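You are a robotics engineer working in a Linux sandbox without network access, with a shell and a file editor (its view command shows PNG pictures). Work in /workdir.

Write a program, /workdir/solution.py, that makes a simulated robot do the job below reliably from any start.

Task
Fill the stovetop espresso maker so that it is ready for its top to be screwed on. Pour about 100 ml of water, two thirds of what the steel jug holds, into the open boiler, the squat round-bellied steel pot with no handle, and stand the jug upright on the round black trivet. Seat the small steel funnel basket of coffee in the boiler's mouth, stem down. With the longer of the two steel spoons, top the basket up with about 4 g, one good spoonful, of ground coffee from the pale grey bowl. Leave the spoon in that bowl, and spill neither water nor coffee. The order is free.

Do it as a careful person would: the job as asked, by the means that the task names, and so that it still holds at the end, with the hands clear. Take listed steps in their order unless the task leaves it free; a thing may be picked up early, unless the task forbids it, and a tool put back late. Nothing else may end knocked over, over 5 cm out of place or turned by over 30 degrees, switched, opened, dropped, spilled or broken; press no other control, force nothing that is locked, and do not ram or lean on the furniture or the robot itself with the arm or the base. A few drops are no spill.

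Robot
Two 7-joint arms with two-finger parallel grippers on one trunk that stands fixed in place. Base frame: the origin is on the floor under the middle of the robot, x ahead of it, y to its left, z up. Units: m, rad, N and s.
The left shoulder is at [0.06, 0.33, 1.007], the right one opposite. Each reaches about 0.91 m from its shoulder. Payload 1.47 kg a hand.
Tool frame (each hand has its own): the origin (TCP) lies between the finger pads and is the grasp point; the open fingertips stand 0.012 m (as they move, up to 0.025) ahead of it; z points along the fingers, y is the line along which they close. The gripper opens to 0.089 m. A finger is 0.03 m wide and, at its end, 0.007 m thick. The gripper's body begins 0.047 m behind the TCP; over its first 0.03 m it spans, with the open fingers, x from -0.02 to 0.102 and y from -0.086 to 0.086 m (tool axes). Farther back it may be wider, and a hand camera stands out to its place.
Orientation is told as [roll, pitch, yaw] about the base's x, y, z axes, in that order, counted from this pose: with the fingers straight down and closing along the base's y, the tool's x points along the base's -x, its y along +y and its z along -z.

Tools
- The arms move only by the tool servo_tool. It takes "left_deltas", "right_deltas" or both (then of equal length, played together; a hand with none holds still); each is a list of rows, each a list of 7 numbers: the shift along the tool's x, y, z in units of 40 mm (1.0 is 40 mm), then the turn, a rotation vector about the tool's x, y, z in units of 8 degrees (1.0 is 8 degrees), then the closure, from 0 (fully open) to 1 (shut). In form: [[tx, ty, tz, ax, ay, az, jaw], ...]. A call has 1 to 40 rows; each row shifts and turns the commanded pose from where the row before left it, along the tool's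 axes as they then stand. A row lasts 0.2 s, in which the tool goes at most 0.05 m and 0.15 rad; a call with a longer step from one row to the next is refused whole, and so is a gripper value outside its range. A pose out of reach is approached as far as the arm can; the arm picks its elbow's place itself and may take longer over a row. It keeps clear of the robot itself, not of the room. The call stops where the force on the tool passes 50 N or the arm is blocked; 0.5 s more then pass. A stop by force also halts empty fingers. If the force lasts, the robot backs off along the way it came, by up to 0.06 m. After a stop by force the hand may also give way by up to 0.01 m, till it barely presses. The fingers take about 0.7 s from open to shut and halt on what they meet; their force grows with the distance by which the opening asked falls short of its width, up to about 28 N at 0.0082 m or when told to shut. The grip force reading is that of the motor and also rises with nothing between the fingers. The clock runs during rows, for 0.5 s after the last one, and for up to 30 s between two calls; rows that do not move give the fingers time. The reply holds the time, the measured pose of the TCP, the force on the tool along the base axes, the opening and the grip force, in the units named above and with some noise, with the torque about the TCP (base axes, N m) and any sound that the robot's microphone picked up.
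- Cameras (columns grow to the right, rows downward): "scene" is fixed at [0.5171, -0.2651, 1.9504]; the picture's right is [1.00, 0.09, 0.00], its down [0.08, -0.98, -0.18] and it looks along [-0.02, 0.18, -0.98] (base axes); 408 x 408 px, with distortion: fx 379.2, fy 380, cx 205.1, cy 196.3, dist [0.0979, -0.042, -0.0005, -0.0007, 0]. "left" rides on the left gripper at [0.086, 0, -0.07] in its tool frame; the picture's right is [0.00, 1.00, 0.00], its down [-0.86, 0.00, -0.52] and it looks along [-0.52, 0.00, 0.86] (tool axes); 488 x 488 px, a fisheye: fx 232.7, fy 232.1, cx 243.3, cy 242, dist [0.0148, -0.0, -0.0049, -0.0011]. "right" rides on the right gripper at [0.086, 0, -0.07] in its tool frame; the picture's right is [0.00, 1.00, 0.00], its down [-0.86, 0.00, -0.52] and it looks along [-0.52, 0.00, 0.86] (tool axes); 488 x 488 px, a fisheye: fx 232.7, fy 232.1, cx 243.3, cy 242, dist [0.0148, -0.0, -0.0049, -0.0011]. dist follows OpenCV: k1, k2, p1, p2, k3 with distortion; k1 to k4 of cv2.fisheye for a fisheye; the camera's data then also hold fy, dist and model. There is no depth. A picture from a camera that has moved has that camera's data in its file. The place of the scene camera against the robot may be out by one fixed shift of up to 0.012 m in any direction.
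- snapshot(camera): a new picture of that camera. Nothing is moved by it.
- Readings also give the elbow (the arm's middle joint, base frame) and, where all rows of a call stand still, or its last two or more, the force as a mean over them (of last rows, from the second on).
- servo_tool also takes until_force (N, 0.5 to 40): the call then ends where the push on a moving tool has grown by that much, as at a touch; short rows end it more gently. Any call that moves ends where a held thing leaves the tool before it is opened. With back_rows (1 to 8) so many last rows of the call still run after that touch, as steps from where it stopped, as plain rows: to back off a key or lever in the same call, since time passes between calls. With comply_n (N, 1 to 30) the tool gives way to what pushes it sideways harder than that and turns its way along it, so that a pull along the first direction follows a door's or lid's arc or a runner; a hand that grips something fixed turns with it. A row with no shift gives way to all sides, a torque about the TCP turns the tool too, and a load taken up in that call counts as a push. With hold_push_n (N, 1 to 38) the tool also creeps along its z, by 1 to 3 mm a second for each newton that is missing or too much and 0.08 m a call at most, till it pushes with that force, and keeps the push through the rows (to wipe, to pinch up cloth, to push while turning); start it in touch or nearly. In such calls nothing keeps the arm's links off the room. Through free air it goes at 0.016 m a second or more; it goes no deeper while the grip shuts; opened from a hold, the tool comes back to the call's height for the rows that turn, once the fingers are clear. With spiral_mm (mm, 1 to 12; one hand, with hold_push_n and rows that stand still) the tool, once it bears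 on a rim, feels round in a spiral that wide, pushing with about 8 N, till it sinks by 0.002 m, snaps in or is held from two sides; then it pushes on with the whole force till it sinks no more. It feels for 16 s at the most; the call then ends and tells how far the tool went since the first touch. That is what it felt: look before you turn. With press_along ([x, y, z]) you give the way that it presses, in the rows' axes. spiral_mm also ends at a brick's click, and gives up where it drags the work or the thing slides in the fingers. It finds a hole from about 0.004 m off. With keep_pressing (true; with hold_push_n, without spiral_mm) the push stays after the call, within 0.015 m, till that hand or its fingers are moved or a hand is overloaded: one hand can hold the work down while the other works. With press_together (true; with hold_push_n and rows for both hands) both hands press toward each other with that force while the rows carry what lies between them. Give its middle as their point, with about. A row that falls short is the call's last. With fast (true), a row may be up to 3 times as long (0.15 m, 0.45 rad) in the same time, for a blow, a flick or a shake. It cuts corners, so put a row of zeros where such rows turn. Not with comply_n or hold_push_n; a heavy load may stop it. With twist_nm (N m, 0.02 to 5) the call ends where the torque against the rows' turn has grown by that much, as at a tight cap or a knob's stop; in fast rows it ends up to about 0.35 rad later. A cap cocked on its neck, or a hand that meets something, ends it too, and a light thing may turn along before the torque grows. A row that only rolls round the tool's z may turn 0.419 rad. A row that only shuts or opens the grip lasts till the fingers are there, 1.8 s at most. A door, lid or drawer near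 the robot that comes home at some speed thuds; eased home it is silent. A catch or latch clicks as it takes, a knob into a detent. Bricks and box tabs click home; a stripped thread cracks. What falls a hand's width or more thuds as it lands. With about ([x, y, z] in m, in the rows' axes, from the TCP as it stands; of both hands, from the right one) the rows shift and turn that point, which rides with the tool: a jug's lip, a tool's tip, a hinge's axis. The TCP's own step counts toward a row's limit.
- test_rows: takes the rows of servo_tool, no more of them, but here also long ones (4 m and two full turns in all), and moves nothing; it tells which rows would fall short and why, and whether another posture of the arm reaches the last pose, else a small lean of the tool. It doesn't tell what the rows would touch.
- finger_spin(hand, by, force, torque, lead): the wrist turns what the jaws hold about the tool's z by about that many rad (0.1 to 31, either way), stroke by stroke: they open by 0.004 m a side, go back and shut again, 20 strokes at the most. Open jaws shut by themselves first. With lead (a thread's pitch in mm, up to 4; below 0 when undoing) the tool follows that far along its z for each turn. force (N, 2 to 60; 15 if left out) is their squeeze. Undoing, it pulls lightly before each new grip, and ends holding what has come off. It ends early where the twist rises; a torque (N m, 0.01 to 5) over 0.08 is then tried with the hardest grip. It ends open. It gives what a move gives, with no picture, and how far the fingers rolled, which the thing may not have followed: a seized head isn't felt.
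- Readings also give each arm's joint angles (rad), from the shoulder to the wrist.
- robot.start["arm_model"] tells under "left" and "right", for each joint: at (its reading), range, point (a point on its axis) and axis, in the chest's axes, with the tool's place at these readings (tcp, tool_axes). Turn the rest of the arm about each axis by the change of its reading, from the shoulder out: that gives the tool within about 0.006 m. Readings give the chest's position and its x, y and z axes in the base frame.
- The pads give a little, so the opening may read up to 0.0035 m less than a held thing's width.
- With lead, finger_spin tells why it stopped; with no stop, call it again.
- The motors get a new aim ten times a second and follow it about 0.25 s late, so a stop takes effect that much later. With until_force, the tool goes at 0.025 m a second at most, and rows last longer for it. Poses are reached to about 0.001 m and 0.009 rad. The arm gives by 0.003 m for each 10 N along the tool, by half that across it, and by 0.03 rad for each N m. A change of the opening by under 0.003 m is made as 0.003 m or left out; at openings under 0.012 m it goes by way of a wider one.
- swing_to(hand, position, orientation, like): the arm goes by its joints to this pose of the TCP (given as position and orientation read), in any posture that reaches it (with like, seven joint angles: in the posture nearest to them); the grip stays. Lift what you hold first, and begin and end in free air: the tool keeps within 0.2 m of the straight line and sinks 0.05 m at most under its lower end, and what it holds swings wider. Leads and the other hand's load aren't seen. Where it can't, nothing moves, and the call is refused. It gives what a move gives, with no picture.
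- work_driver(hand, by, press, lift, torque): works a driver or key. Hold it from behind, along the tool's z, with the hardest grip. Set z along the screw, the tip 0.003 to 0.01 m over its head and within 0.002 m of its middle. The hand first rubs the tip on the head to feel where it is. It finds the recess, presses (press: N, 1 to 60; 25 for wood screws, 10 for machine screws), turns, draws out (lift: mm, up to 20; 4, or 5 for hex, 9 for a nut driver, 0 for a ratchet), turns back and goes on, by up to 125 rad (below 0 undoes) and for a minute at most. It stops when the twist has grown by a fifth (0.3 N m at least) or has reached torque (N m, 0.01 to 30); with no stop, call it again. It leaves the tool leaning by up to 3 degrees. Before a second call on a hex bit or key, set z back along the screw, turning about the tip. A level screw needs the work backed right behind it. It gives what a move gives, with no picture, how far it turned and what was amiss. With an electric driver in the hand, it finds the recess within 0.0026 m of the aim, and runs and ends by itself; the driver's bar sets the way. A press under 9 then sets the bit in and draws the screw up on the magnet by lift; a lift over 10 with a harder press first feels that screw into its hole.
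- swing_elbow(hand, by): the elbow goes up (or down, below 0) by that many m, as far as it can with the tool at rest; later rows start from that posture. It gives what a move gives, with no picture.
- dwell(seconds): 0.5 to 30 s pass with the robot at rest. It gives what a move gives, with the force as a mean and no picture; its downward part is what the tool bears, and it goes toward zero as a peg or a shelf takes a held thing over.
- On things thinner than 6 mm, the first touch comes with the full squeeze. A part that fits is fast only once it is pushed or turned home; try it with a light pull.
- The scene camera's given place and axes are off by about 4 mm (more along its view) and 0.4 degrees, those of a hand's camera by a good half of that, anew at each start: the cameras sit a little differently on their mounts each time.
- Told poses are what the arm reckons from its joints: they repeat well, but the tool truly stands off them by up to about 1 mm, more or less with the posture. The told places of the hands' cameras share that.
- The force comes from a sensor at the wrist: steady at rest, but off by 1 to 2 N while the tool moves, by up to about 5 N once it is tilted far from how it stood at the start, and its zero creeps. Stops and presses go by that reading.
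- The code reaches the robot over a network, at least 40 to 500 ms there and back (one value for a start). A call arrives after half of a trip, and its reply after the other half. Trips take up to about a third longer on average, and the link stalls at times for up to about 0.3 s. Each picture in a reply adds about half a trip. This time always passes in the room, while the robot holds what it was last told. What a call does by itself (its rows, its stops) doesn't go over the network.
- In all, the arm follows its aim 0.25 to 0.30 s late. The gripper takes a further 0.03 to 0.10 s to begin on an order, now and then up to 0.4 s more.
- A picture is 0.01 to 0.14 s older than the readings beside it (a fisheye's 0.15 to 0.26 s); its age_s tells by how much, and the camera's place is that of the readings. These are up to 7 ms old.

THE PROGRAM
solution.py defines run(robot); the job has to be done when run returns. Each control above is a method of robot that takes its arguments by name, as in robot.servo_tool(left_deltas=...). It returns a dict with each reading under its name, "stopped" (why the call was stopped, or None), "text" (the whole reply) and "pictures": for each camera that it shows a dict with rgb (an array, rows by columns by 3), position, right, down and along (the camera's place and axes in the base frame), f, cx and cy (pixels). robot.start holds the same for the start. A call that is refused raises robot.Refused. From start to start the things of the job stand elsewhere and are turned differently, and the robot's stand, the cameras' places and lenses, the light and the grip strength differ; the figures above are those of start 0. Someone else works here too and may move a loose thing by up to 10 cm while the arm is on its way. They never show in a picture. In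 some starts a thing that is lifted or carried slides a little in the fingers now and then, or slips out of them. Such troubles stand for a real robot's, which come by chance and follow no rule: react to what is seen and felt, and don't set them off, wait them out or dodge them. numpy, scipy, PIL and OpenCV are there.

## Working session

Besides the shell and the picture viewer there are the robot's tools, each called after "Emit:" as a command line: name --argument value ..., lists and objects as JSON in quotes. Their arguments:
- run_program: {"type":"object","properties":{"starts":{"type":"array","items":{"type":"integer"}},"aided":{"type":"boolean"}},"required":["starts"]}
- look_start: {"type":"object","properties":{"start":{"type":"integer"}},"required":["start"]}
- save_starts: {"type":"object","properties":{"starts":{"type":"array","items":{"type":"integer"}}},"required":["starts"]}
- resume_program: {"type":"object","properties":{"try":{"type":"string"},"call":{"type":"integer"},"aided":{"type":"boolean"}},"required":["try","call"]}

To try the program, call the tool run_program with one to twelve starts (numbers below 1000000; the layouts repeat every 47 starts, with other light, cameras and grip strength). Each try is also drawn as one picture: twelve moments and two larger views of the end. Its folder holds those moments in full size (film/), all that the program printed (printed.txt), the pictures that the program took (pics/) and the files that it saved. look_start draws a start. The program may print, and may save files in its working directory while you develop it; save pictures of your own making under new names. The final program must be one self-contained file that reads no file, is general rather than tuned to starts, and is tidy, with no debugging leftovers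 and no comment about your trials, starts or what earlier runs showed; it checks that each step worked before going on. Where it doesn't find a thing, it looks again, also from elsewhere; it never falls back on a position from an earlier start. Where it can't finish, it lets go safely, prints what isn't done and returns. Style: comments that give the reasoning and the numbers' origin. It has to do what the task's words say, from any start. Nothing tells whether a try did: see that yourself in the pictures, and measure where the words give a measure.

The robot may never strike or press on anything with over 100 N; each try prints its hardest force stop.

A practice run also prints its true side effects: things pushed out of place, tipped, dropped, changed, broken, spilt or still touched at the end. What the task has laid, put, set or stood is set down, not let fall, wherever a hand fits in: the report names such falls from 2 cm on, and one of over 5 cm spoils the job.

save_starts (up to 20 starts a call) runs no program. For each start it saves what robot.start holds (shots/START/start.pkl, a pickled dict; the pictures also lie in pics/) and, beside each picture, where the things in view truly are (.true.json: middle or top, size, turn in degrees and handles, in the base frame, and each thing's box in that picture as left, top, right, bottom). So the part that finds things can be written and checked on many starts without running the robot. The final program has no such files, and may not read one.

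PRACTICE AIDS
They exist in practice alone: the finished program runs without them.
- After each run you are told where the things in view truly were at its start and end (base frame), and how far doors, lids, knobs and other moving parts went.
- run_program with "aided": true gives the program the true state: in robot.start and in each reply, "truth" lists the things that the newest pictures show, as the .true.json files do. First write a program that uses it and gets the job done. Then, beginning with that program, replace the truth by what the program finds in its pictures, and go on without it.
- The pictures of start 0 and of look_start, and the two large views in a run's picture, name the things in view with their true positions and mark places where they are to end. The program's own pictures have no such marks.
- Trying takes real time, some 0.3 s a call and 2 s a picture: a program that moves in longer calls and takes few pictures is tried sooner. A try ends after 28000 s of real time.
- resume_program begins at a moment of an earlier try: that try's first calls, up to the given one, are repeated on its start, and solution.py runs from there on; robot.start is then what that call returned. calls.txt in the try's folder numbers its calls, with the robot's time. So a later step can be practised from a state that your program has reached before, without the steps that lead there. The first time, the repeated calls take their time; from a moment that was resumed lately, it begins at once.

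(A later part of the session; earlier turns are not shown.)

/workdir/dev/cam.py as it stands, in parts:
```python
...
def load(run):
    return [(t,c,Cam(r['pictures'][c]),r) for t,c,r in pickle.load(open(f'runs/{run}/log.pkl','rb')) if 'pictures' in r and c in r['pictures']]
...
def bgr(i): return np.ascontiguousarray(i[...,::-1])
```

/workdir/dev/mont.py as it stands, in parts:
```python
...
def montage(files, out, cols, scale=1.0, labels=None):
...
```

Emit:
run_program --starts '[16]' --aided true

```text
start 16: the program ran to its end; ended at 197 s after 132 calls; force stops 0; side effects: frothing jug tipped; spilled 150 ml or g; something was spilt; picture: runs/010_start16/film.png
truly, at the start (base frame, m): steel milk jug middle [0.345, -0.155, 0.965], turned -12.0 degrees; espresso maker boiler middle [0.336, 0.097, 0.944], turned -179.0 degrees; trivet top [0.562, -0.252, 0.928], turned -122.0 degrees; coffee funnel basket middle [0.395, 0.309, 0.941], turned -65.0 degrees; moka pot top [0.336, 0.097, 0.914], turned -179.0 degrees; spoon middle [0.609, 0.014, 0.921], turned -8.0 degrees; cereal bowl middle [0.646, 0.235, 0.942], turned 112.0 degrees
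truly, at the end (base frame, m): steel milk jug middle [0.616, -0.165, 0.955], turned -98.0 degrees; espresso maker boiler middle [0.332, 0.094, 0.944], turned -178.0 degrees; trivet top [0.559, -0.262, 0.928], turned -124.0 degrees; coffee funnel basket middle [0.34, 0.097, 0.967], turned -65.0 degrees; spoon middle [0.609, 0.014, 0.921], turned -8.0 degrees; cereal bowl middle [0.646, 0.235, 0.942], turned 112.0 degrees; trivet middle [0.559, -0.262, 0.919], turned -124.0 degrees; sponge middle [0.61, -0.48, 0.926]; milk pan middle [0.86, -0.47, 0.959], turned -80.0 degrees; cloth cupboard drawer middle [0.489, -0.431, 0.779], slid to 0.0 (shut 0.0, open 0.475); measuring jug middle [1.01, -0.25, 0.968], turned -120.0 degrees
truly, parts that move: cloth cupboard drawer slides from 0 (shut) to 475 (open) mm: 0 at the start, 0 to 0 on the way, 0 at the end; espresso maker lid turns from 0 (shut) to 108 (open) degrees: -0 at the start, -0 to -0 on the way, -0 at the end
9, 2.435, 0.099, 1.182, -0.021]
left t 178.1 at [0.3943 0.3095 0.9834] err [-0.0007  0.0005 -0.0006] rerr 0.004 F [0.1, 0.4, 0.4] M [-0.07, 0.01, 0.01] gap 0.068 0.1 q [-0.159, -0.487, 0.19, 2.445, 0.094, 1.173, -0.026]
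left t 179.5 at [0.395  0.3087 0.9845] err [ 0.     -0.0003  0.0005] rerr 0.004 F [0.1, 0.4, 0.1] M [-0.06, 0.01, 0.01] gap 0.0672 18.3 q [-0.159, -0.478, 0.188, 2.435, 0.098, 1.182, -0.028]
left t 180.4 at [0.3951 0.3088 0.9837] err [ 0.0001 -0.0002 -0.0003] rerr 0.006 F [0.0, 0.1, 1.0] M [-0.04, 0.02, 0.01] gap 0.0672 18.4 q [-0.157, -0.483, 0.192, 2.442, 0.094, 1.173, -0.024]
left t 181.8 at [0.3954 0.3088 0.9838] err [ 0.0004 -0.0002 -0.0002] rerr 0.007 F [0.1, 0.3, 0.4] M [-0.06, -0.01, 0.01] gap 0.0672 27.0 q [-0.159, -0.473, 0.194, 2.431, 0.093, 1.185, -0.023]
    bgrip ([0.396, 0.309, 0.941], -65.0, 1, [0.91, 0.973])
left t 183.7 at [0.3944 0.31   1.0724] err [-0.0006  0.001   0.0004] rerr 0.005 F [0.2, 0.3, -0.4] M [-0.05, 0.02, 0.01] gap 0.0672 27.5 q [-0.159, -0.494, 0.166, 2.196, 0.084, 1.436, -0.024]
    blift ([0.395, 0.309, 1.03], -65.0, 1, [0.998, 1.062])
   W 186.7 [0.01, 0.28, -0.48] [-0.04, -0.01, 0.0]
left t 190.0 at [0.2656 0.0969 1.0767] err [-0.0004 -0.0001 -0.0013] rerr 0.005 F [-0.2, 0.3, -0.2] M [-0.05, -0.04, 0.0] gap 0.0672 27.2 q [0.0, -0.73, 0.572, 2.229, 0.367, 1.555, 0.443]
    bover ([0.266, 0.097, 1.034], -65.0, 0, [1.003, 1.066])
left t 192.3 at [0.3353 0.0971 1.0274] err [-0.0007  0.0001 -0.0006] rerr 0.003 F [-0.1, 0.2, -0.3] M [-0.04, -0.02, 0.01] gap 0.0672 27.1 q [-0.073, -0.517, 0.63, 2.25, 0.302, 1.332, 0.417]
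    bover ([0.336, 0.097, 0.985], -65.0, 0, [0.953, 1.016])
STOPPED stopped in row 5 (left hand): the force on the tool changed by as much as was asked; the commanded pose now lies on the row's line, as far along as the tool got
left t 194.1 at [0.3364 0.0969 1.0158] err [ 0.0004 -0.0001  0.0278] rerr 0.003 F [-0.2, 0.3, -0.2] M [-0.06, 0.0, 0.0] gap 0.0672 27.3 q [-0.072, -0.508, 0.639, 2.276, 0.304, 1.299, 0.419]
    bin ([0.338, 0.097, 0.973], -65.0, 1, [0.941, 1.006])
left t 195.4 at [0.3365 0.0969 1.0159] err [0.0001 0.     0.0001] rerr 0.0 F [0.0, 0.2, 0.3] M [-0.04, 0.0, 0.01] gap 0.08 0.0 q [-0.072, -0.508, 0.639, 2.276, 0.304, 1.299, 0.419]
left t 196.9 at [0.3362 0.0971 1.0962] err [-0.0002  0.0002  0.0004] rerr 0.002 F [-0.1, 0.2, 0.1] M [-0.04, -0.03, 0.01] gap 0.08 0.0 q [-0.079, -0.496, 0.585, 2.047, 0.265, 1.518, 0.436]
    bend ([0.34, 0.097, 0.967], -65.0, 28, [0.922, 1.012])
```

```bash
cd /workdir; R=$(ls runs | tail -1); cut -c1-250 runs/$R/printed.txt | sed 's/ err .* F / F /; s/ M \[.* gap / gap /; s/ q .*//' | head -84;  python3 -c "
import sys; sys.path.insert(0,'dev')
from cam import *; from mont import *
L=load('$R')
montage([bgr(l[2].rgb[60:400,74:414]) for l in L],'tmp/m1.png',7,0.85,[l[0]+l[1][0] for l in L])
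"
```

```text
left t 4.2 at [0.3598 0.2796 1.1196] F [-1.2, -0.5, 1.7] gap 0.0888 0.1
right t 10.7 at [ 0.3938 -0.1657  1.0719] F [0.0, -0.1, 0.3] gap 0.0488 0.0
    pre ([0.345, -0.155, 0.965], -12.0, 0, [0.91, 1.02])
right t 12.4 at [ 0.3946 -0.1653  0.9928] F [-0.1, 0.0, 0.0] gap 0.0488 0.0
   W 15.2 [-0.15, -0.07, 0.01] [0.0, -0.04, 0.0]
    open ([0.345, -0.155, 0.965], -12.0, 0, [0.91, 1.02])
right t 16.9 at [ 0.3938 -0.1651  0.9913] F [0.2, 0.8, 0.2] gap 0.0148 28.5
    grip ([0.344, -0.154, 0.965], -12.0, 0, [0.91, 1.02])
right t 18.4 at [ 0.3936 -0.1656  1.0118] F [-0.5, 0.3, -2.4] gap 0.0148 28.5
   W 21.1 [-0.53, 0.16, -2.36] [-0.05, -0.09, -0.01]
    lift ([0.346, -0.155, 0.975], -13.0, 11, [0.909, 1.041])
right t 28.2 at [0.4225 0.1565 1.0818] F [-2.5, 0.3, -0.5] gap 0.0148 28.1
   W 31.0 [-2.68, 0.42, -0.47] [-0.2, -0.06, -0.2]
    ref ([0.45, 0.178, 1.014], -141.0, 100, [0.943, 1.086])
    ref ([0.45, 0.178, 1.014], -141.0, 100, [0.943, 1.086])
right t 32.7 at [0.417  0.154  1.0777] F [-3.0, 0.5, -0.3] gap 0.0148 27.9
right t 35.0 at [0.4111 0.1506 1.084 ] F [-3.2, 0.7, -0.3] gap 0.0148 27.9
    f56 ([0.449, 0.179, 1.025], -144.0, 111, [0.947, 1.104])
   W 37.9 [-3.32, 0.6, -0.31] [-0.24, 0.0, -0.31]
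   W 40.7 [-3.36, 0.63, -0.27] [-0.26, 0.03, -0.32]
right t 42.2 at [0.4216 0.1569 1.0817] F [-2.9, 0.5, -0.3] gap 0.0148 27.9
   W 45.0 [-3.01, 0.38, -0.43] [-0.19, -0.1, -0.22]
right t 46.5 at [0.4137 0.1514 1.0813] F [-3.4, 0.5, -0.2] gap 0.0148 28.1
right t 48.7 at [0.4066 0.1463 1.0866] F [-3.6, 0.8, -0.5] gap 0.0148 28.1
    f60 ([0.448, 0.177, 1.031], -144.0, 115, [0.951, 1.111])
   W 51.7 [-3.52, 0.68, -0.32] [-0.26, 0.03, -0.35]
   W 54.5 [-3.51, 0.68, -0.28] [-0.25, 0.03, -0.34]
right t 56.2 at [0.4214 0.1576 1.0816] F [-2.9, 0.6, -0.5] gap 0.0148 27.9
   W 58.9 [-2.83, 0.33, -0.58] [-0.17, -0.08, -0.2]
right t 61.1 at [0.4106 0.1487 1.0841] F [-3.4, 0.8, -0.5] gap 0.0148 27.7
right t 63.4 at [0.4025 0.1437 1.0893] F [-3.7, 0.7, 0.0] gap 0.0148 28.3
    f63 ([0.445, 0.176, 1.037], -144.0, 117, [0.955, 1.118])
   W 66.4 [-3.72, 0.76, -0.19] [-0.26, 0.06, -0.37]
   W 69.2 [-3.74, 0.8, -0.19] [-0.28, 0.08, -0.39]
right t 71.0 at [0.422  0.1576 1.0804] F [-3.0, 0.7, -0.7] gap 0.0148 28.2
   W 73.8 [-2.8, 0.56, -0.61] [-0.18, -0.1, -0.22]
right t 75.9 at [0.4066 0.1463 1.0865] F [-3.6, 0.8, -0.1] gap 0.0148 28.1
right t 78.2 at [0.3983 0.1413 1.0914] F [-3.9, 1.0, -0.2] gap 0.0148 28.2
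    f66 ([0.443, 0.174, 1.041], -144.0, 120, [0.959, 1.123])
   W 81.2 [-3.97, 0.91, -0.15] [-0.26, 0.1, -0.4]
   W 83.9 [-3.96, 0.89, -0.15] [-0.28, 0.1, -0.43]
right t 86.2 at [0.4225 0.1567 1.0805] F [-3.0, 0.2, -0.6] gap 0.0148 28.0
   W 89.0 [-3.06, 0.52, -0.5] [-0.2, -0.1, -0.23]
right t 92.1 at [0.4023 0.1445 1.0901] F [-3.8, 0.8, -0.2] gap 0.0148 28.1
right t 94.4 at [0.3948 0.1377 1.0935] F [-4.4, 0.7, -0.1] gap 0.0148 27.8
    f69 ([0.441, 0.172, 1.045], -144.0, 122, [0.963, 1.128])
   W 97.3 [-4.24, 0.86, -0.02] [-0.28, 0.15, -0.43]
   W 100.1 [-4.24, 0.86, 0.0] [-0.29, 0.14, -0.45]
right t 102.2 at [0.4221 0.157  1.0805] F [-3.1, 0.5, -0.4] gap 0.0148 27.4
   W 104.9 [-3.03, 0.5, -0.26] [-0.21, -0.08, -0.23]
right t 107.4 at [0.3994 0.1416 1.0913] F [-3.9, 0.7, -0.2] gap 0.0148 27.8
right t 109.7 at [0.39   0.1351 1.0946] F [-4.2, 1.0, 0.2] gap 0.0148 28.0
    f72 ([0.409, 0.151, 1.037], 16.0, 86, [0.97, 1.103])
   W 112.7 [-4.23, 1.11, 0.07] [-0.26, 0.12, -0.48]
   W 115.5 [-4.25, 1.12, 0.07] [-0.25, 0.12, -0.49]
right t 117.9 at [0.4216 0.1576 1.0806] F [-3.1, 0.5, -0.5] gap 0.0148 27.8
   W 120.7 [-2.85, 0.57, -0.46] [-0.15, -0.17, -0.22]
right t 123.5 at [0.3955 0.1376 1.0931] F [-3.9, 0.9, -0.1] gap 0.0148 28.0
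right t 126.7 at [0.387  0.1319 1.0962] F [-4.4, 0.9, 0.0] gap 0.0148 28.1
    f75 ([0.41, 0.15, 1.039], -107.0, 91, [0.975, 1.103])
   W 129.6 [-4.34, 0.95, 0.03] [-0.23, 0.14, -0.46]
   W 132.4 [-4.33, 0.96, 0.02] [-0.25, 0.15, -0.5]
right t 134.9 at [0.4209 0.158  1.0805] F [-2.8, 0.5, -0.6] gap 0.0148 27.7
   W 137.6 [-2.84, 0.44, -0.64] [-0.13, -0.16, -0.22]
right t 140.7 at [0.3916 0.1345 1.0943] F [-4.4, 0.9, 0.1] gap 0.0148 27.6
right t 143.0 at [0.3818 0.1292 1.0972] F [-4.2, 1.2, -0.1] gap 0.0148 27.7
    f78 ([0.407, 0.149, 1.042], -137.0, 95, [0.975, 1.109])
   W 146.0 [-4.3, 1.13, 0.04] [-0.25, 0.19, -0.49]
   W 148.8 [-4.29, 1.14, 0.02] [-0.25, 0.18, -0.52]
right t 151.6 at [0.4219 0.1574 1.0802] F [-3.0, 0.2, -0.8] gap 0.0148 28.1
   W 154.3 [-2.9, 0.42, -0.54] [-0.14, -0.18, -0.22]
    ref ([0.42, 0.157, 1.017], 34.0, 62, [0.935, 1.098])
right t 159.8 at [ 0.6284 -0.2673  1.06  ] F [0.0, 0.1, -2.3] gap 0.0044 26.3
    triv ([0.642, -0.207, 1.03], -98.0, 57, [0.958, 1.101])
   W 162.8 [-0.33, 0.11, -2.03] [-0.19, 0.01, 0.01]
right t 164.1 at [ 0.6297 -0.266   1.0192] F [-0.3, 0.0, -2.0] gap 0.0044 26.3
right t 166.8 at [ 0.63   -0.2657  1.0007] F [-0.4, -0.2, -1.6] gap 0.0044 25.9
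    set ([0.643, -0.205, 0.972], -98.0, 57, [0.9, 1.044])
right t 168.3 at [ 0.6295 -0.266   1.0005] F [-0.3, 0.1, 0.0] gap 0.0492 0.0
right t 169.7 at [ 0.6304 -0.2652  1.081 ] F [-0.3, 0.0, -0.1] gap 0.0492 0.0
    left ([0.616, -0.165, 0.955], -98.0, 94, [0.89, 1.02])
left t 174.0 at [0.3952 0.3088 1.0423] F [0.4, 0.0, 0.6] gap 0.0888 0.0
    bpre ([0.395, 0.309, 0.941], -65.0, 0, [0.91, 0.973])
left t 175.5 at [0.3947 0.3092 0.9838] F [0.2, 0.3, 0.6] gap 0.0888 0.0
```

View /workdir/tmp/m1.png

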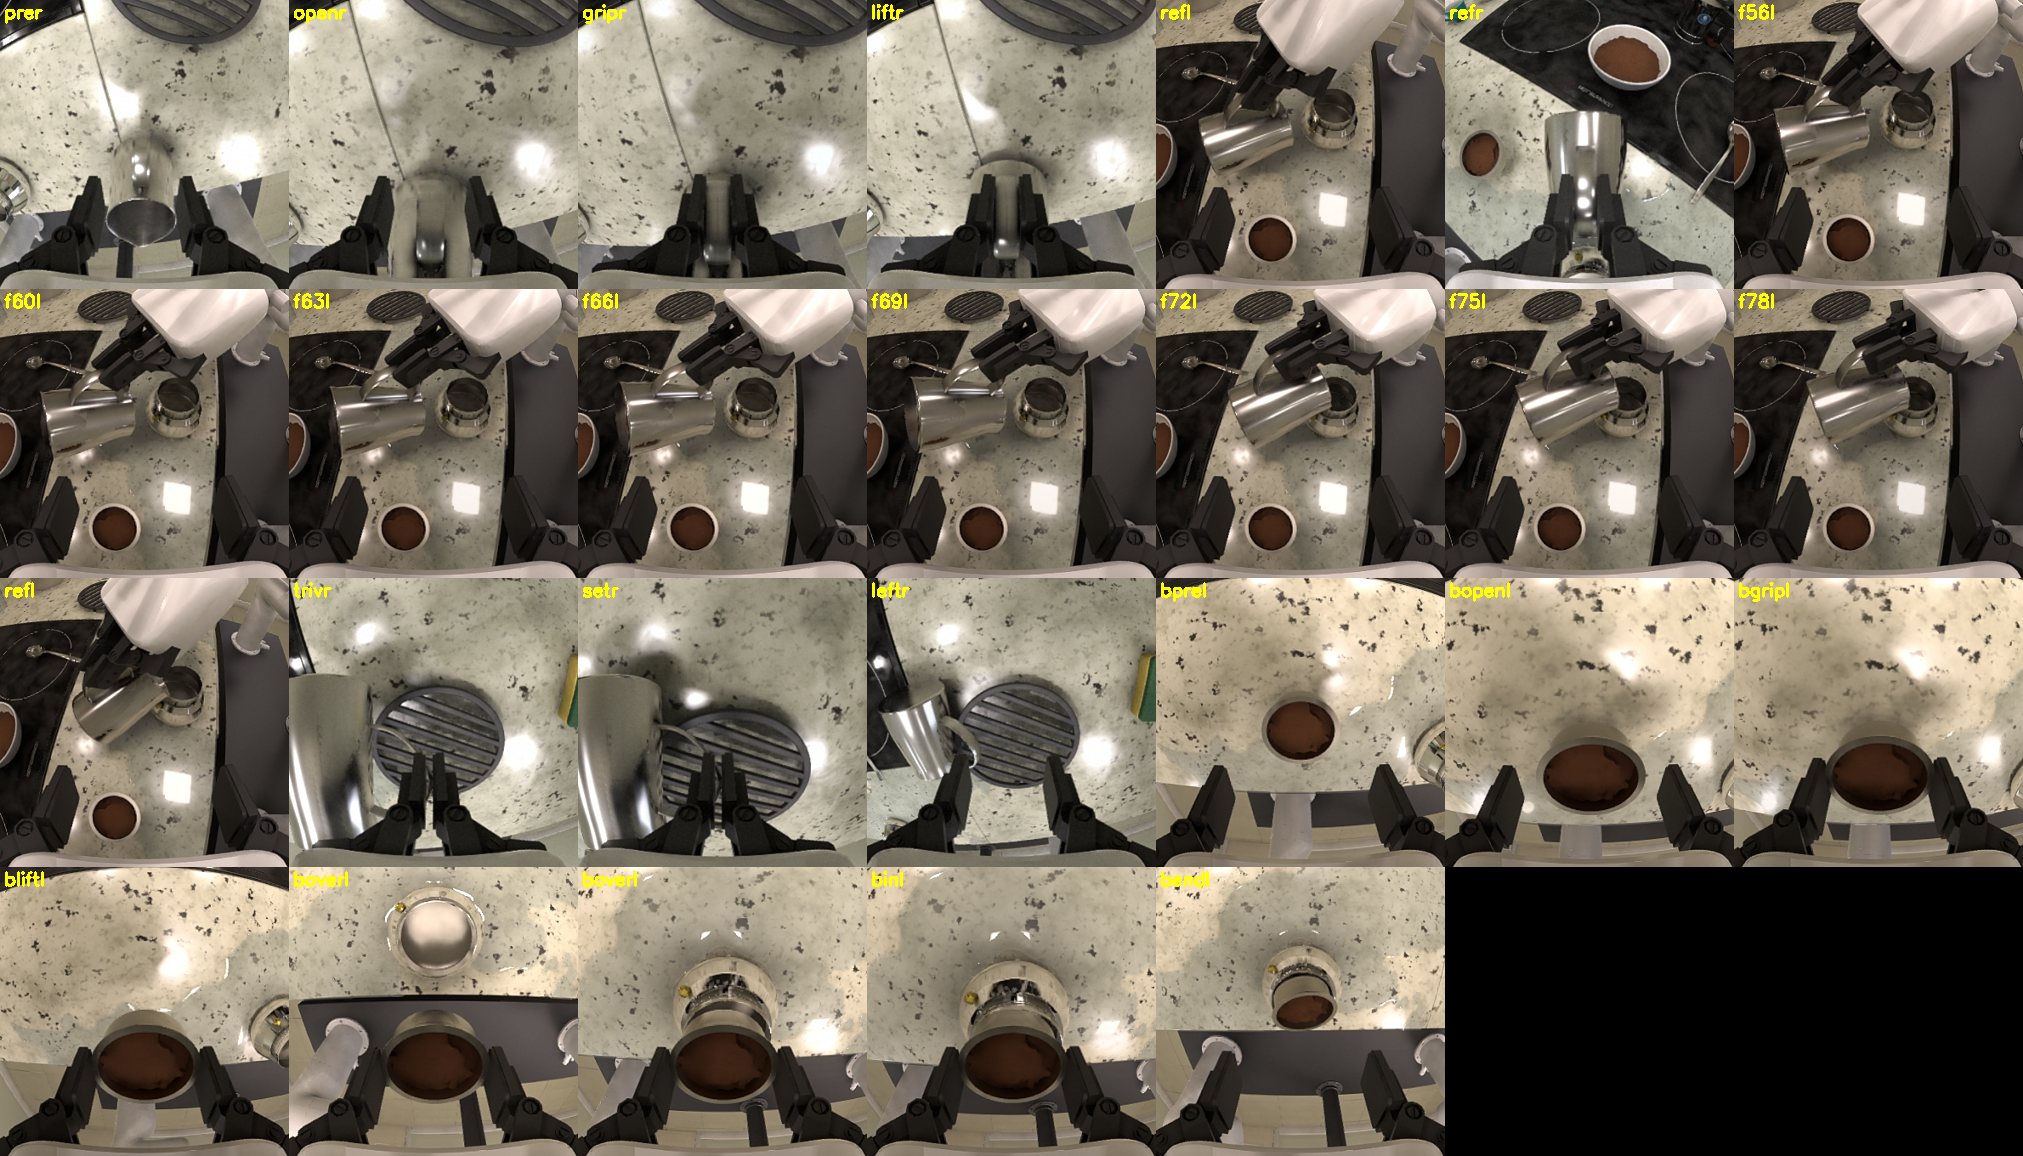

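```bash
cd /workdir; ls; ls dev runs tmp; cat dev/base.py; cat dev/kin.py
```

```text
dev
pics
runs
shots
solution.py
start0
tmp
dev:
base.py
cal.py
cam.py
e1.py
e2.py
e3.py
e4.py
e5.py
e6.py
e7.py
k1.py
kin.py
mont.py
tab.py
v1.py
v2.py
v3.py
v4.py

runs:
003_start0
004_start16
005_start15
006_start15
007_start16
008_start16
009_start16
010_start16

tmp:
L6.pkl
m1.png
m2.png
import numpy as np, cv2, pickle, time
from scipy.spatial.transform import Rotation as Rot
R0=np.diag([-1.,1.,-1.])
def rpy2R(o): return Rot.from_euler('xyz',o).as_matrix()@R0
def R2rpy(R): return Rot.from_matrix(R@R0).as_euler('xyz')
def rot(axis,a): 
    axis=np.asarray(axis,float); return Rot.from_rotvec(axis/np.linalg.norm(axis)*a).as_matrix()
def down(yaw,pitch=0.): return rot([0,0,1],yaw)@rot([0,1,0],pitch)@R0
class B:
    def __init__(s,robot):
        s.r=robot; s.last=robot.start; s.jaw={'left':0.,'right':0.}; s.log=[]
    def pose(s,h): return np.array(s.last[h+'_position'],float),rpy2R(s.last[h+'_orientation'])
    def rows(s,h,way,step=0.04,turn=0.12,jaw=None):
        p,R=s.pose(h); out=[]
        if jaw is not None: s.jaw[h]=jaw
        for (q,Q) in way:
            q=np.array(q,float)
            rv=Rot.from_matrix(R.T@Q).as_rotvec()
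            n=int(max(1,np.ceil(np.linalg.norm(q-p)/step),np.ceil(np.linalg.norm(rv)/turn)))
            d=(q-p)/n; dR=Rot.from_rotvec(rv/n).as_matrix()
            for i in range(n):
                out.append(list(R.T@d/0.04)+list(rv/n/np.radians(8))+[s.jaw[h]])
                R=R@dR
            p=q
        return [[float(v) for v in r] for r in out]
    def go(s,h,way,step=0.04,turn=0.12,jaw=None,**kw):
        rows=s.rows(h,way,step,turn,jaw)
        for i in range(0,len(rows),40):
            s.last=s.r.servo_tool(**{h+'_deltas':rows[i:i+40]},**kw)
            if s.last['stopped']: print('STOPPED',s.last['stopped']); break
        p,R=s.pose(h)
        print(h,'t',s.last['time'],'at',p,'err',np.round(p-way[-1][0],4),'rerr',np.round(Rot.from_matrix(R.T@way[-1][1]).magnitude(),3),'F',s.last[h+'_contact_force'],'M',s.last[h+'_moment'],'gap',s.last[h+'_finger_gap'],s.last[h+'_finger_force'],'q',s.last[h+'_joint angles'])
        return s.last
    def snap(s,c,tag=''):
        r=s.r.snapshot(camera=c); s.log.append((tag,c,r)); return r
    def save(s):
        pickle.dump(s.log,open('log.pkl','wb'))
def truth(rep,name):
    for t in rep['truth']:
        if t['name']==name: return t
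import numpy as np
from scipy.spatial.transform import Rotation as Rot
def skew(a): return np.array([[0,-a[2],a[1]],[a[2],0,-a[0]],[-a[1],a[0],0]])
def rlog(R):
    v=np.array([R[2,1]-R[1,2],R[0,2]-R[2,0],R[1,0]-R[0,1]])/2; s=np.linalg.norm(v); c=(np.trace(R)-1)/2
    if s<1e-6 and c<0: return Rot.from_matrix(R).as_rotvec()
    return v*(np.arctan2(s,c)/s if s>1e-9 else 1.)
class Kin:
    def __init__(s,st,h):
        m=st['arm_model'][h]; C=np.array(st['chest position'])
        s.q0=np.array(m['at']); s.lo,s.hi=np.array(m['range']).T
        s.pt=np.array(m['point'])+C; a=np.array(m['axis']); s.ax=a/np.linalg.norm(a,axis=1)[:,None]
        s.K=[skew(a) for a in s.ax]; s.K2=[k@k for k in s.K]
        s.p0=np.array(m['tcp'])+C; s.R0=np.array(m['tool_axes']).T
    def fk(s,q):
        R=np.eye(3); t=np.zeros(3); P=np.empty((7,3)); A=np.empty((7,3)); d=q-s.q0; sn=np.sin(d); cs=1-np.cos(d)
        for i in range(7):
            P[i]=R@s.pt[i]+t; A[i]=R@s.ax[i]
            R=R@(np.eye(3)+sn[i]*s.K[i]+cs[i]*s.K2[i]); t=P[i]-R@s.pt[i]
        p=R@s.p0+t
        return p,R@s.R0,P,A
    def step(s,q,p,R,w=1.0,lam=1e-4,it=8):
        for k in range(it):
            p1,R1,P,A=s.fk(q); e=np.r_[p-p1,w*rlog(R@R1.T)]
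            if np.abs(e).max()<1e-5: break
            J=np.vstack([np.cross(A,p1-P).T,w*A.T])
            q=q+J.T@np.linalg.solve(J@J.T+lam*np.eye(6),e)
        return q
```

```bash
cd /workdir; cat dev/cam.py dev/mont.py dev/cal.py; cat dev/e7.py; cat shots/0/pics/000_scene.true.json | head -150
```

```text
import numpy as np, cv2, pickle, json
class Cam:
    def __init__(s,p):
        s.rgb=p.get('rgb'); s.pos=np.array(p['position'],float)
        A=np.array([p['right'],p['down'],p['along']],float); u,_,v=np.linalg.svd(A); s.A=u@v
        s.f=np.array([p['f'],p.get('fy',p['f'])]); s.c=np.array([p['cx'],p['cy']]); s.k=np.array(p.get('dist',[0]*5),float); s.fish=p.get('model')=='fisheye'
    def project(s,P):
        q=(np.asarray(P,float)-s.pos)@s.A.T; x,y,z=q[...,0],q[...,1],q[...,2]; k=s.k
        if s.fish:
            r=np.hypot(x,y)+1e-12; t=np.arctan2(r,z); t2=t*t
            g=t*(1+t2*(k[0]+t2*(k[1]+t2*(k[2]+t2*k[3]))))/r; u,v=x*g,y*g
        else:
            x=x/z;y=y/z;r2=x*x+y*y;g=1+r2*(k[0]+r2*(k[1]+r2*k[4]))
            u=x*g+2*k[2]*x*y+k[3]*(r2+2*x*x); v=y*g+k[2]*(r2+2*y*y)+2*k[3]*x*y
        return np.stack([u,v],-1)*s.f+s.c
    def ray(s,uv):
        m=(np.asarray(uv,float)-s.c)/s.f; k=s.k
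        if s.fish:
            d=np.linalg.norm(m,axis=-1,keepdims=True)+1e-12; t=d.copy()
            for i in range(12):
                t2=t*t; t=d/(1+t2*(k[0]+t2*(k[1]+t2*(k[2]+t2*k[3]))))
            q=np.concatenate([m/d*np.sin(t),np.cos(t)],-1)
        else:
            n=cv2.undistortPoints(m.reshape(-1,1,2),np.eye(3),k).reshape(m.shape)
            q=np.concatenate([n,np.ones_like(n[...,:1])],-1); q/=np.linalg.norm(q,axis=-1,keepdims=True)
        return q@s.A
    def hit(s,uv,z):
        d=s.ray(uv); return s.pos+d*((z-s.pos[2])/d[...,2])[...,None]
    def plane(s,o,ex,ey,nx,ny,res):
        i,j=np.meshgrid(np.arange(nx),np.arange(ny))
        P=np.asarray(o)+(i[...,None]-nx/2)*res*np.asarray(ex)+(j[...,None]-ny/2)*res*np.asarray(ey)
        uv=s.project(P).astype(np.float32)
        return cv2.remap(s.rgb,uv[...,0],uv[...,1],cv2.INTER_CUBIC)
def load(run):
    return [(t,c,Cam(r['pictures'][c]),r) for t,c,r in pickle.load(open(f'runs/{run}/log.pkl','rb')) if 'pictures' in r and c in r['pictures']]
def grid(im,res,step=0.01):
    im=im.copy(); ny,nx=im.shape[:2]; n=step/res
    for k in range(-40,41):
        x=int(round(nx/2+k*n)); y=int(round(ny/2+k*n)); col=(255,0,0) if k%5==0 else (0,160,255)
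        if 0<=x<nx: im[::4,x]=col
        if 0<=y<ny: im[y,::4]=col
    return im
def bgr(i): return np.ascontiguousarray(i[...,::-1])
import sys, cv2, numpy as np
def montage(files, out, cols, scale=1.0, labels=None):
    ims=[]
    for i,f in enumerate(files):
        im=cv2.imread(f) if isinstance(f,str) else f.copy()
        if im is None: continue
        im=cv2.resize(im,None,fx=scale,fy=scale,interpolation=cv2.INTER_CUBIC)
        if labels: cv2.putText(im,str(labels[i]),(4,18),0,0.6,(0,255,255),2)
        ims.append(im)
    h=max(i.shape[0] for i in ims); w=max(i.shape[1] for i in ims)
    rows=(len(ims)+cols-1)//cols
    M=np.zeros((rows*h,cols*w,3),np.uint8)
    for k,im in enumerate(ims):
        M[k//cols*h:k//cols*h+im.shape[0],k%cols*w:k%cols*w+im.shape[1]]=im
    cv2.imwrite(out,M)
import sys; sys.path.insert(0,'dev')
from cam import *; from mont import *
from scipy.optimize import least_squares
from scipy.spatial.transform import Rotation as Rot
import copy
np.set_printoptions(precision=4,suppress=True,linewidth=150)
ZC=0.91
def feats(c):
    res=0.001; n=500
    o=c.hit(c.c+[0,-70],ZC)*0.6+0.4*np.r_[c.pos[:2],ZC]
    im=cv2.cvtColor(c.plane(o,[1,0,0],[0,1,0],n,n,res),cv2.COLOR_RGB2GRAY)
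    k,d=cv2.SIFT_create(1500,contrastThreshold=0.02).detectAndCompute(im,None)
    P=np.array([[o[0]+(p.pt[0]-0.25-n/2)*res,o[1]+(p.pt[1]-0.25-n/2)*res,ZC] for p in k])
    return P,d
def calibrate(cams,verbose=True):
    F=[feats(c) for c in cams]; M=[]
    for i in range(len(cams)):
        for j in range(i):
            (P,d),(Q,e)=F[i],F[j]
            mask=(np.linalg.norm(P[:,None]-Q[None],axis=2)<0.02).astype(np.uint8)
            D=2-2*(d/np.linalg.norm(d,axis=1)[:,None])@(e/np.linalg.norm(e,axis=1)[:,None]).T; D[mask==0]=9
            b=D.argmin(1); ok=(D.min(1)<0.12)&(D.argmin(0)[b]==np.arange(len(b)))
            if ok.sum()>5: M.append((i,j,(P[ok]-cams[i].pos)@cams[i].A.T,(Q[b[ok]]-cams[j].pos)@cams[j].A.T))
    def hit(c,r,x):
        pos=c.pos+x[:3]@c.A; d=r@Rot.from_rotvec(x[3:6]).as_matrix()@c.A
        return (pos+d*((ZC+x[6]-pos[2])/d[:,2])[:,None])[:,:2]
    def res(x): return np.concatenate([(hit(cams[i],a,x)-hit(cams[j],b,x)).ravel() for i,j,a,b in M]+[x[:3]*0.6,x[3:6]*0.4,x[6:]*10])*1000
    s=least_squares(res,np.zeros(7),loss="soft_l1",f_scale=0.5,x_scale=1e-3)
    if verbose: print('pairs',len(M),'n',sum(len(m[2]) for m in M),'before',np.median(abs(res(np.zeros(7)))),'after',np.median(abs(s.fun)),'x mm/mrad',s.x*1000)
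    return s.x
def apply(c,x):
    c=copy.copy(c); c.pos=c.pos+x[:3]@c.A; c.A=Rot.from_rotvec(x[3:6]).as_matrix()@c.A; return c
def loadcal(run):
    L=load(run); X={}
    for h in('left','right'):
        cs=[l[2] for l in L if l[1]==h]
        if len(cs)>1: X[h]=calibrate(cs[:12])
    return [(t,h,apply(c,X[h]) if h in X else c,r) for t,h,c,r in L]
if __name__=='__main__':
    L=load('006_start15')
    for h in('left','right'):
        cs=[l[2] for l in L if l[1]==h]
        calibrate(cs); calibrate(cs[:3]); calibrate(cs[:4]); calibrate(cs[4:]); calibrate(cs[:3:2])
def run(robot):
    b=B(robot); st=robot.start; pi=np.pi; Z=np.array([0,0,1.]); rad=np.radians
    T={t['name']:t for t in st['truth']}
    jug=np.array(T['steel milk jug']['centre']); boi=np.array(T['moka pot']['top']); bas=np.array(T['coffee funnel basket']['centre']); tr=np.array(T['trivet'].get('top',T['trivet'].get('centre')))
    jy=rad(T['steel milk jug']['yaw']); h=np.array([np.cos(jy),np.sin(jy),0]); ax=jug-0.019*h; ax[2]=0.91
    def sn(hd,tag,name='steel milk jug'):
        r=b.snap(hd,tag); r['pose']=b.pose('right'); r['lpose']=b.pose('left')
        t=truth(r,name); print('   ',tag,t and (t['centre'],t['yaw'],t['tilt'],t['foot_top_z']))
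    def W(hd='right'):
        robot.dwell(seconds=0.5); r=robot.dwell(seconds=1.0); print('   W',r['time'],r[hd+'_mean force'],r[hd+'_moment'])
    G=down(jy+pi); tcp=ax+0.069*h+Z*0.082
    b.go('left',[([0.3,0.4,1.25],down(0.8)),([0.36,0.28,1.12],down(rad(100),0.9))])
    b.go('right',[([0.35,-0.2,1.2],down(-1.5)),(tcp+Z*0.08,G)],jaw=0.45); sn('right','pre')
    b.go('right',[(tcp,G)],step=0.02); W(); sn('right','open')
    b.go('right',[(tcp,G)],jaw=1.0); sn('right','grip')
    b.go('right',[(tcp+Z*0.02,G)],step=0.01); W(); sn('right','lift')
    tip=G.T@(ax-0.0445*h+Z*0.11-tcp)
    az=rad(215); s=np.array([np.cos(az),np.sin(az),0])
    def at(phi,back=0.0,up=0.0):
        Q=down(az,rad(phi)); c=np.array([boi[0],boi[1],0.978+0.008+0.029/np.tan(rad(max(phi,45)))+up])-(0.005+back)*s
        return (c-Q@tip,Q)
    b.go('right',[(tcp+Z*0.09,G),at(20,0.04,0.06),at(45,0.0,0.005)],step=0.02,turn=0.06); W(); sn('left','ref'); sn('right','ref')
    for phi in (56,60,63,66,69,72,75,78):
        b.go('right',[at(phi-6)],step=0.01,turn=0.04)
        b.go('right',[at(phi)],step=0.01,turn=0.015); sn('left','f%d'%phi); W(); W()
        b.go('right',[at(45,0.0,0.005)],step=0.01,turn=0.06); W()
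    sn('left','ref')
    b.go('right',[at(20,0.04,0.06),(np.array([tr[0],tr[1],0.928+0.082+0.05])+0.069*h,G)],step=0.03,turn=0.08); sn('right','triv'); W()
    b.go('right',[(np.array([tr[0],tr[1],0.928+0.082+0.01])+0.069*h,G)],step=0.02)
    b.go('right',[(np.array([tr[0],tr[1],0.928+0.082-0.01])+0.069*h,G)],step=0.002,until_force=3); sn('right','set')
    p,R=b.pose('right'); b.go('right',[(p,R)],jaw=0.45); b.go('right',[(p+Z*0.08,R)]); sn('right','left')
    # basket
    G=down(pi); top=np.array([bas[0],bas[1],0.972])
    b.go('left',[([0.36,0.3,1.15],G),(top+Z*0.07,G)]); sn('left','bpre','coffee funnel basket')
    b.go('left',[(top+Z*0.012,G)],step=0.02); sn('left','bopen','coffee funnel basket')
    for j in (0.2,0.24,0.28,0.32,0.36): b.go('left',[(top+Z*0.012,G)],jaw=j)
    sn('left','bgrip','coffee funnel basket')
    b.go('left',[(top+Z*0.10,G)],step=0.02); sn('left','blift','coffee funnel basket');W('left')
    m=np.array([boi[0],boi[1],0.978])
    b.go('left',[(m+Z*0.10+[-0.07,0,0],G)],step=0.02); sn('left','bover','coffee funnel basket')
    b.go('left',[(m+Z*0.10,G),(m+Z*0.05,G)],step=0.02); sn('left','bover','coffee funnel basket')
    b.go('left',[(m+Z*0.01,G)],step=0.004,until_force=2); sn('left','bin','coffee funnel basket')
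    p,R=b.pose('left'); b.go('left',[(p,R)],jaw=0.1); b.go('left',[(p+Z*0.08,R)],step=0.02); sn('left','bend','coffee funnel basket')
    b.save()
{"time_s": 0.0, "things": [{"name": "steel milk jug", "centre": [0.426, -0.146, 0.965], "size": [0.125, 0.086, 0.11], "yaw": -81.0, "tilt": 0, "foot_top_z": [0.91, 1.02], "handles": [[0.436, -0.206, 0.98]], "box": [159, 194, 192, 245]}, {"name": "espresso maker boiler", "centre": [0.597, 0.173, 0.945], "size": [0.104, 0.102, 0.068], "yaw": -92.0, "tilt": 1, "foot_top_z": [0.91, 0.98], "box": [229, 96, 267, 134]}, {"name": "trivet", "top": [0.647, -0.35, 0.928], "size": [0.122, 0.122], "yaw": -114.0}, {"name": "coffee funnel basket", "centre": [0.461, 0.003, 0.941], "size": [0.068, 0.068, 0.063], "yaw": -103.0, "tilt": 0, "foot_top_z": [0.91, 0.973], "box": [181, 154, 206, 179]}, {"name": "moka pot", "top": [0.598, 0.173, 0.915], "size": [0.071, 0.071], "yaw": -92.0}, {"name": "spoon", "centre": [0.853, -0.054, 0.921], "size": [0.189, 0.039, 0.018], "yaw": -31.0, "tilt": 0, "foot_top_z": [0.912, 0.93], "handles": [[0.83, -0.041, 0.92]], "box": [306, 182, 370, 225]}, {"name": "cereal bowl", "centre": [0.792, 0.152, 0.942], "size": [0.13, 0.128, 0.06], "yaw": 68.0, "tilt": 0, "foot_top_z": [0.912, 0.972], "box": [297, 98, 347, 146]}, {"name": "oven temperature dial", "centre": [0.375, 0.03, 0.802], "handles": [[0.372, 0.03, 0.802]], "moves": "turns", "axis": [1.0, 0.0, 0.0], "pivot": [0.386, 0.03, 0.802], "now": 0.0, "shut_open": [0.0, 260.0]}]}
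```

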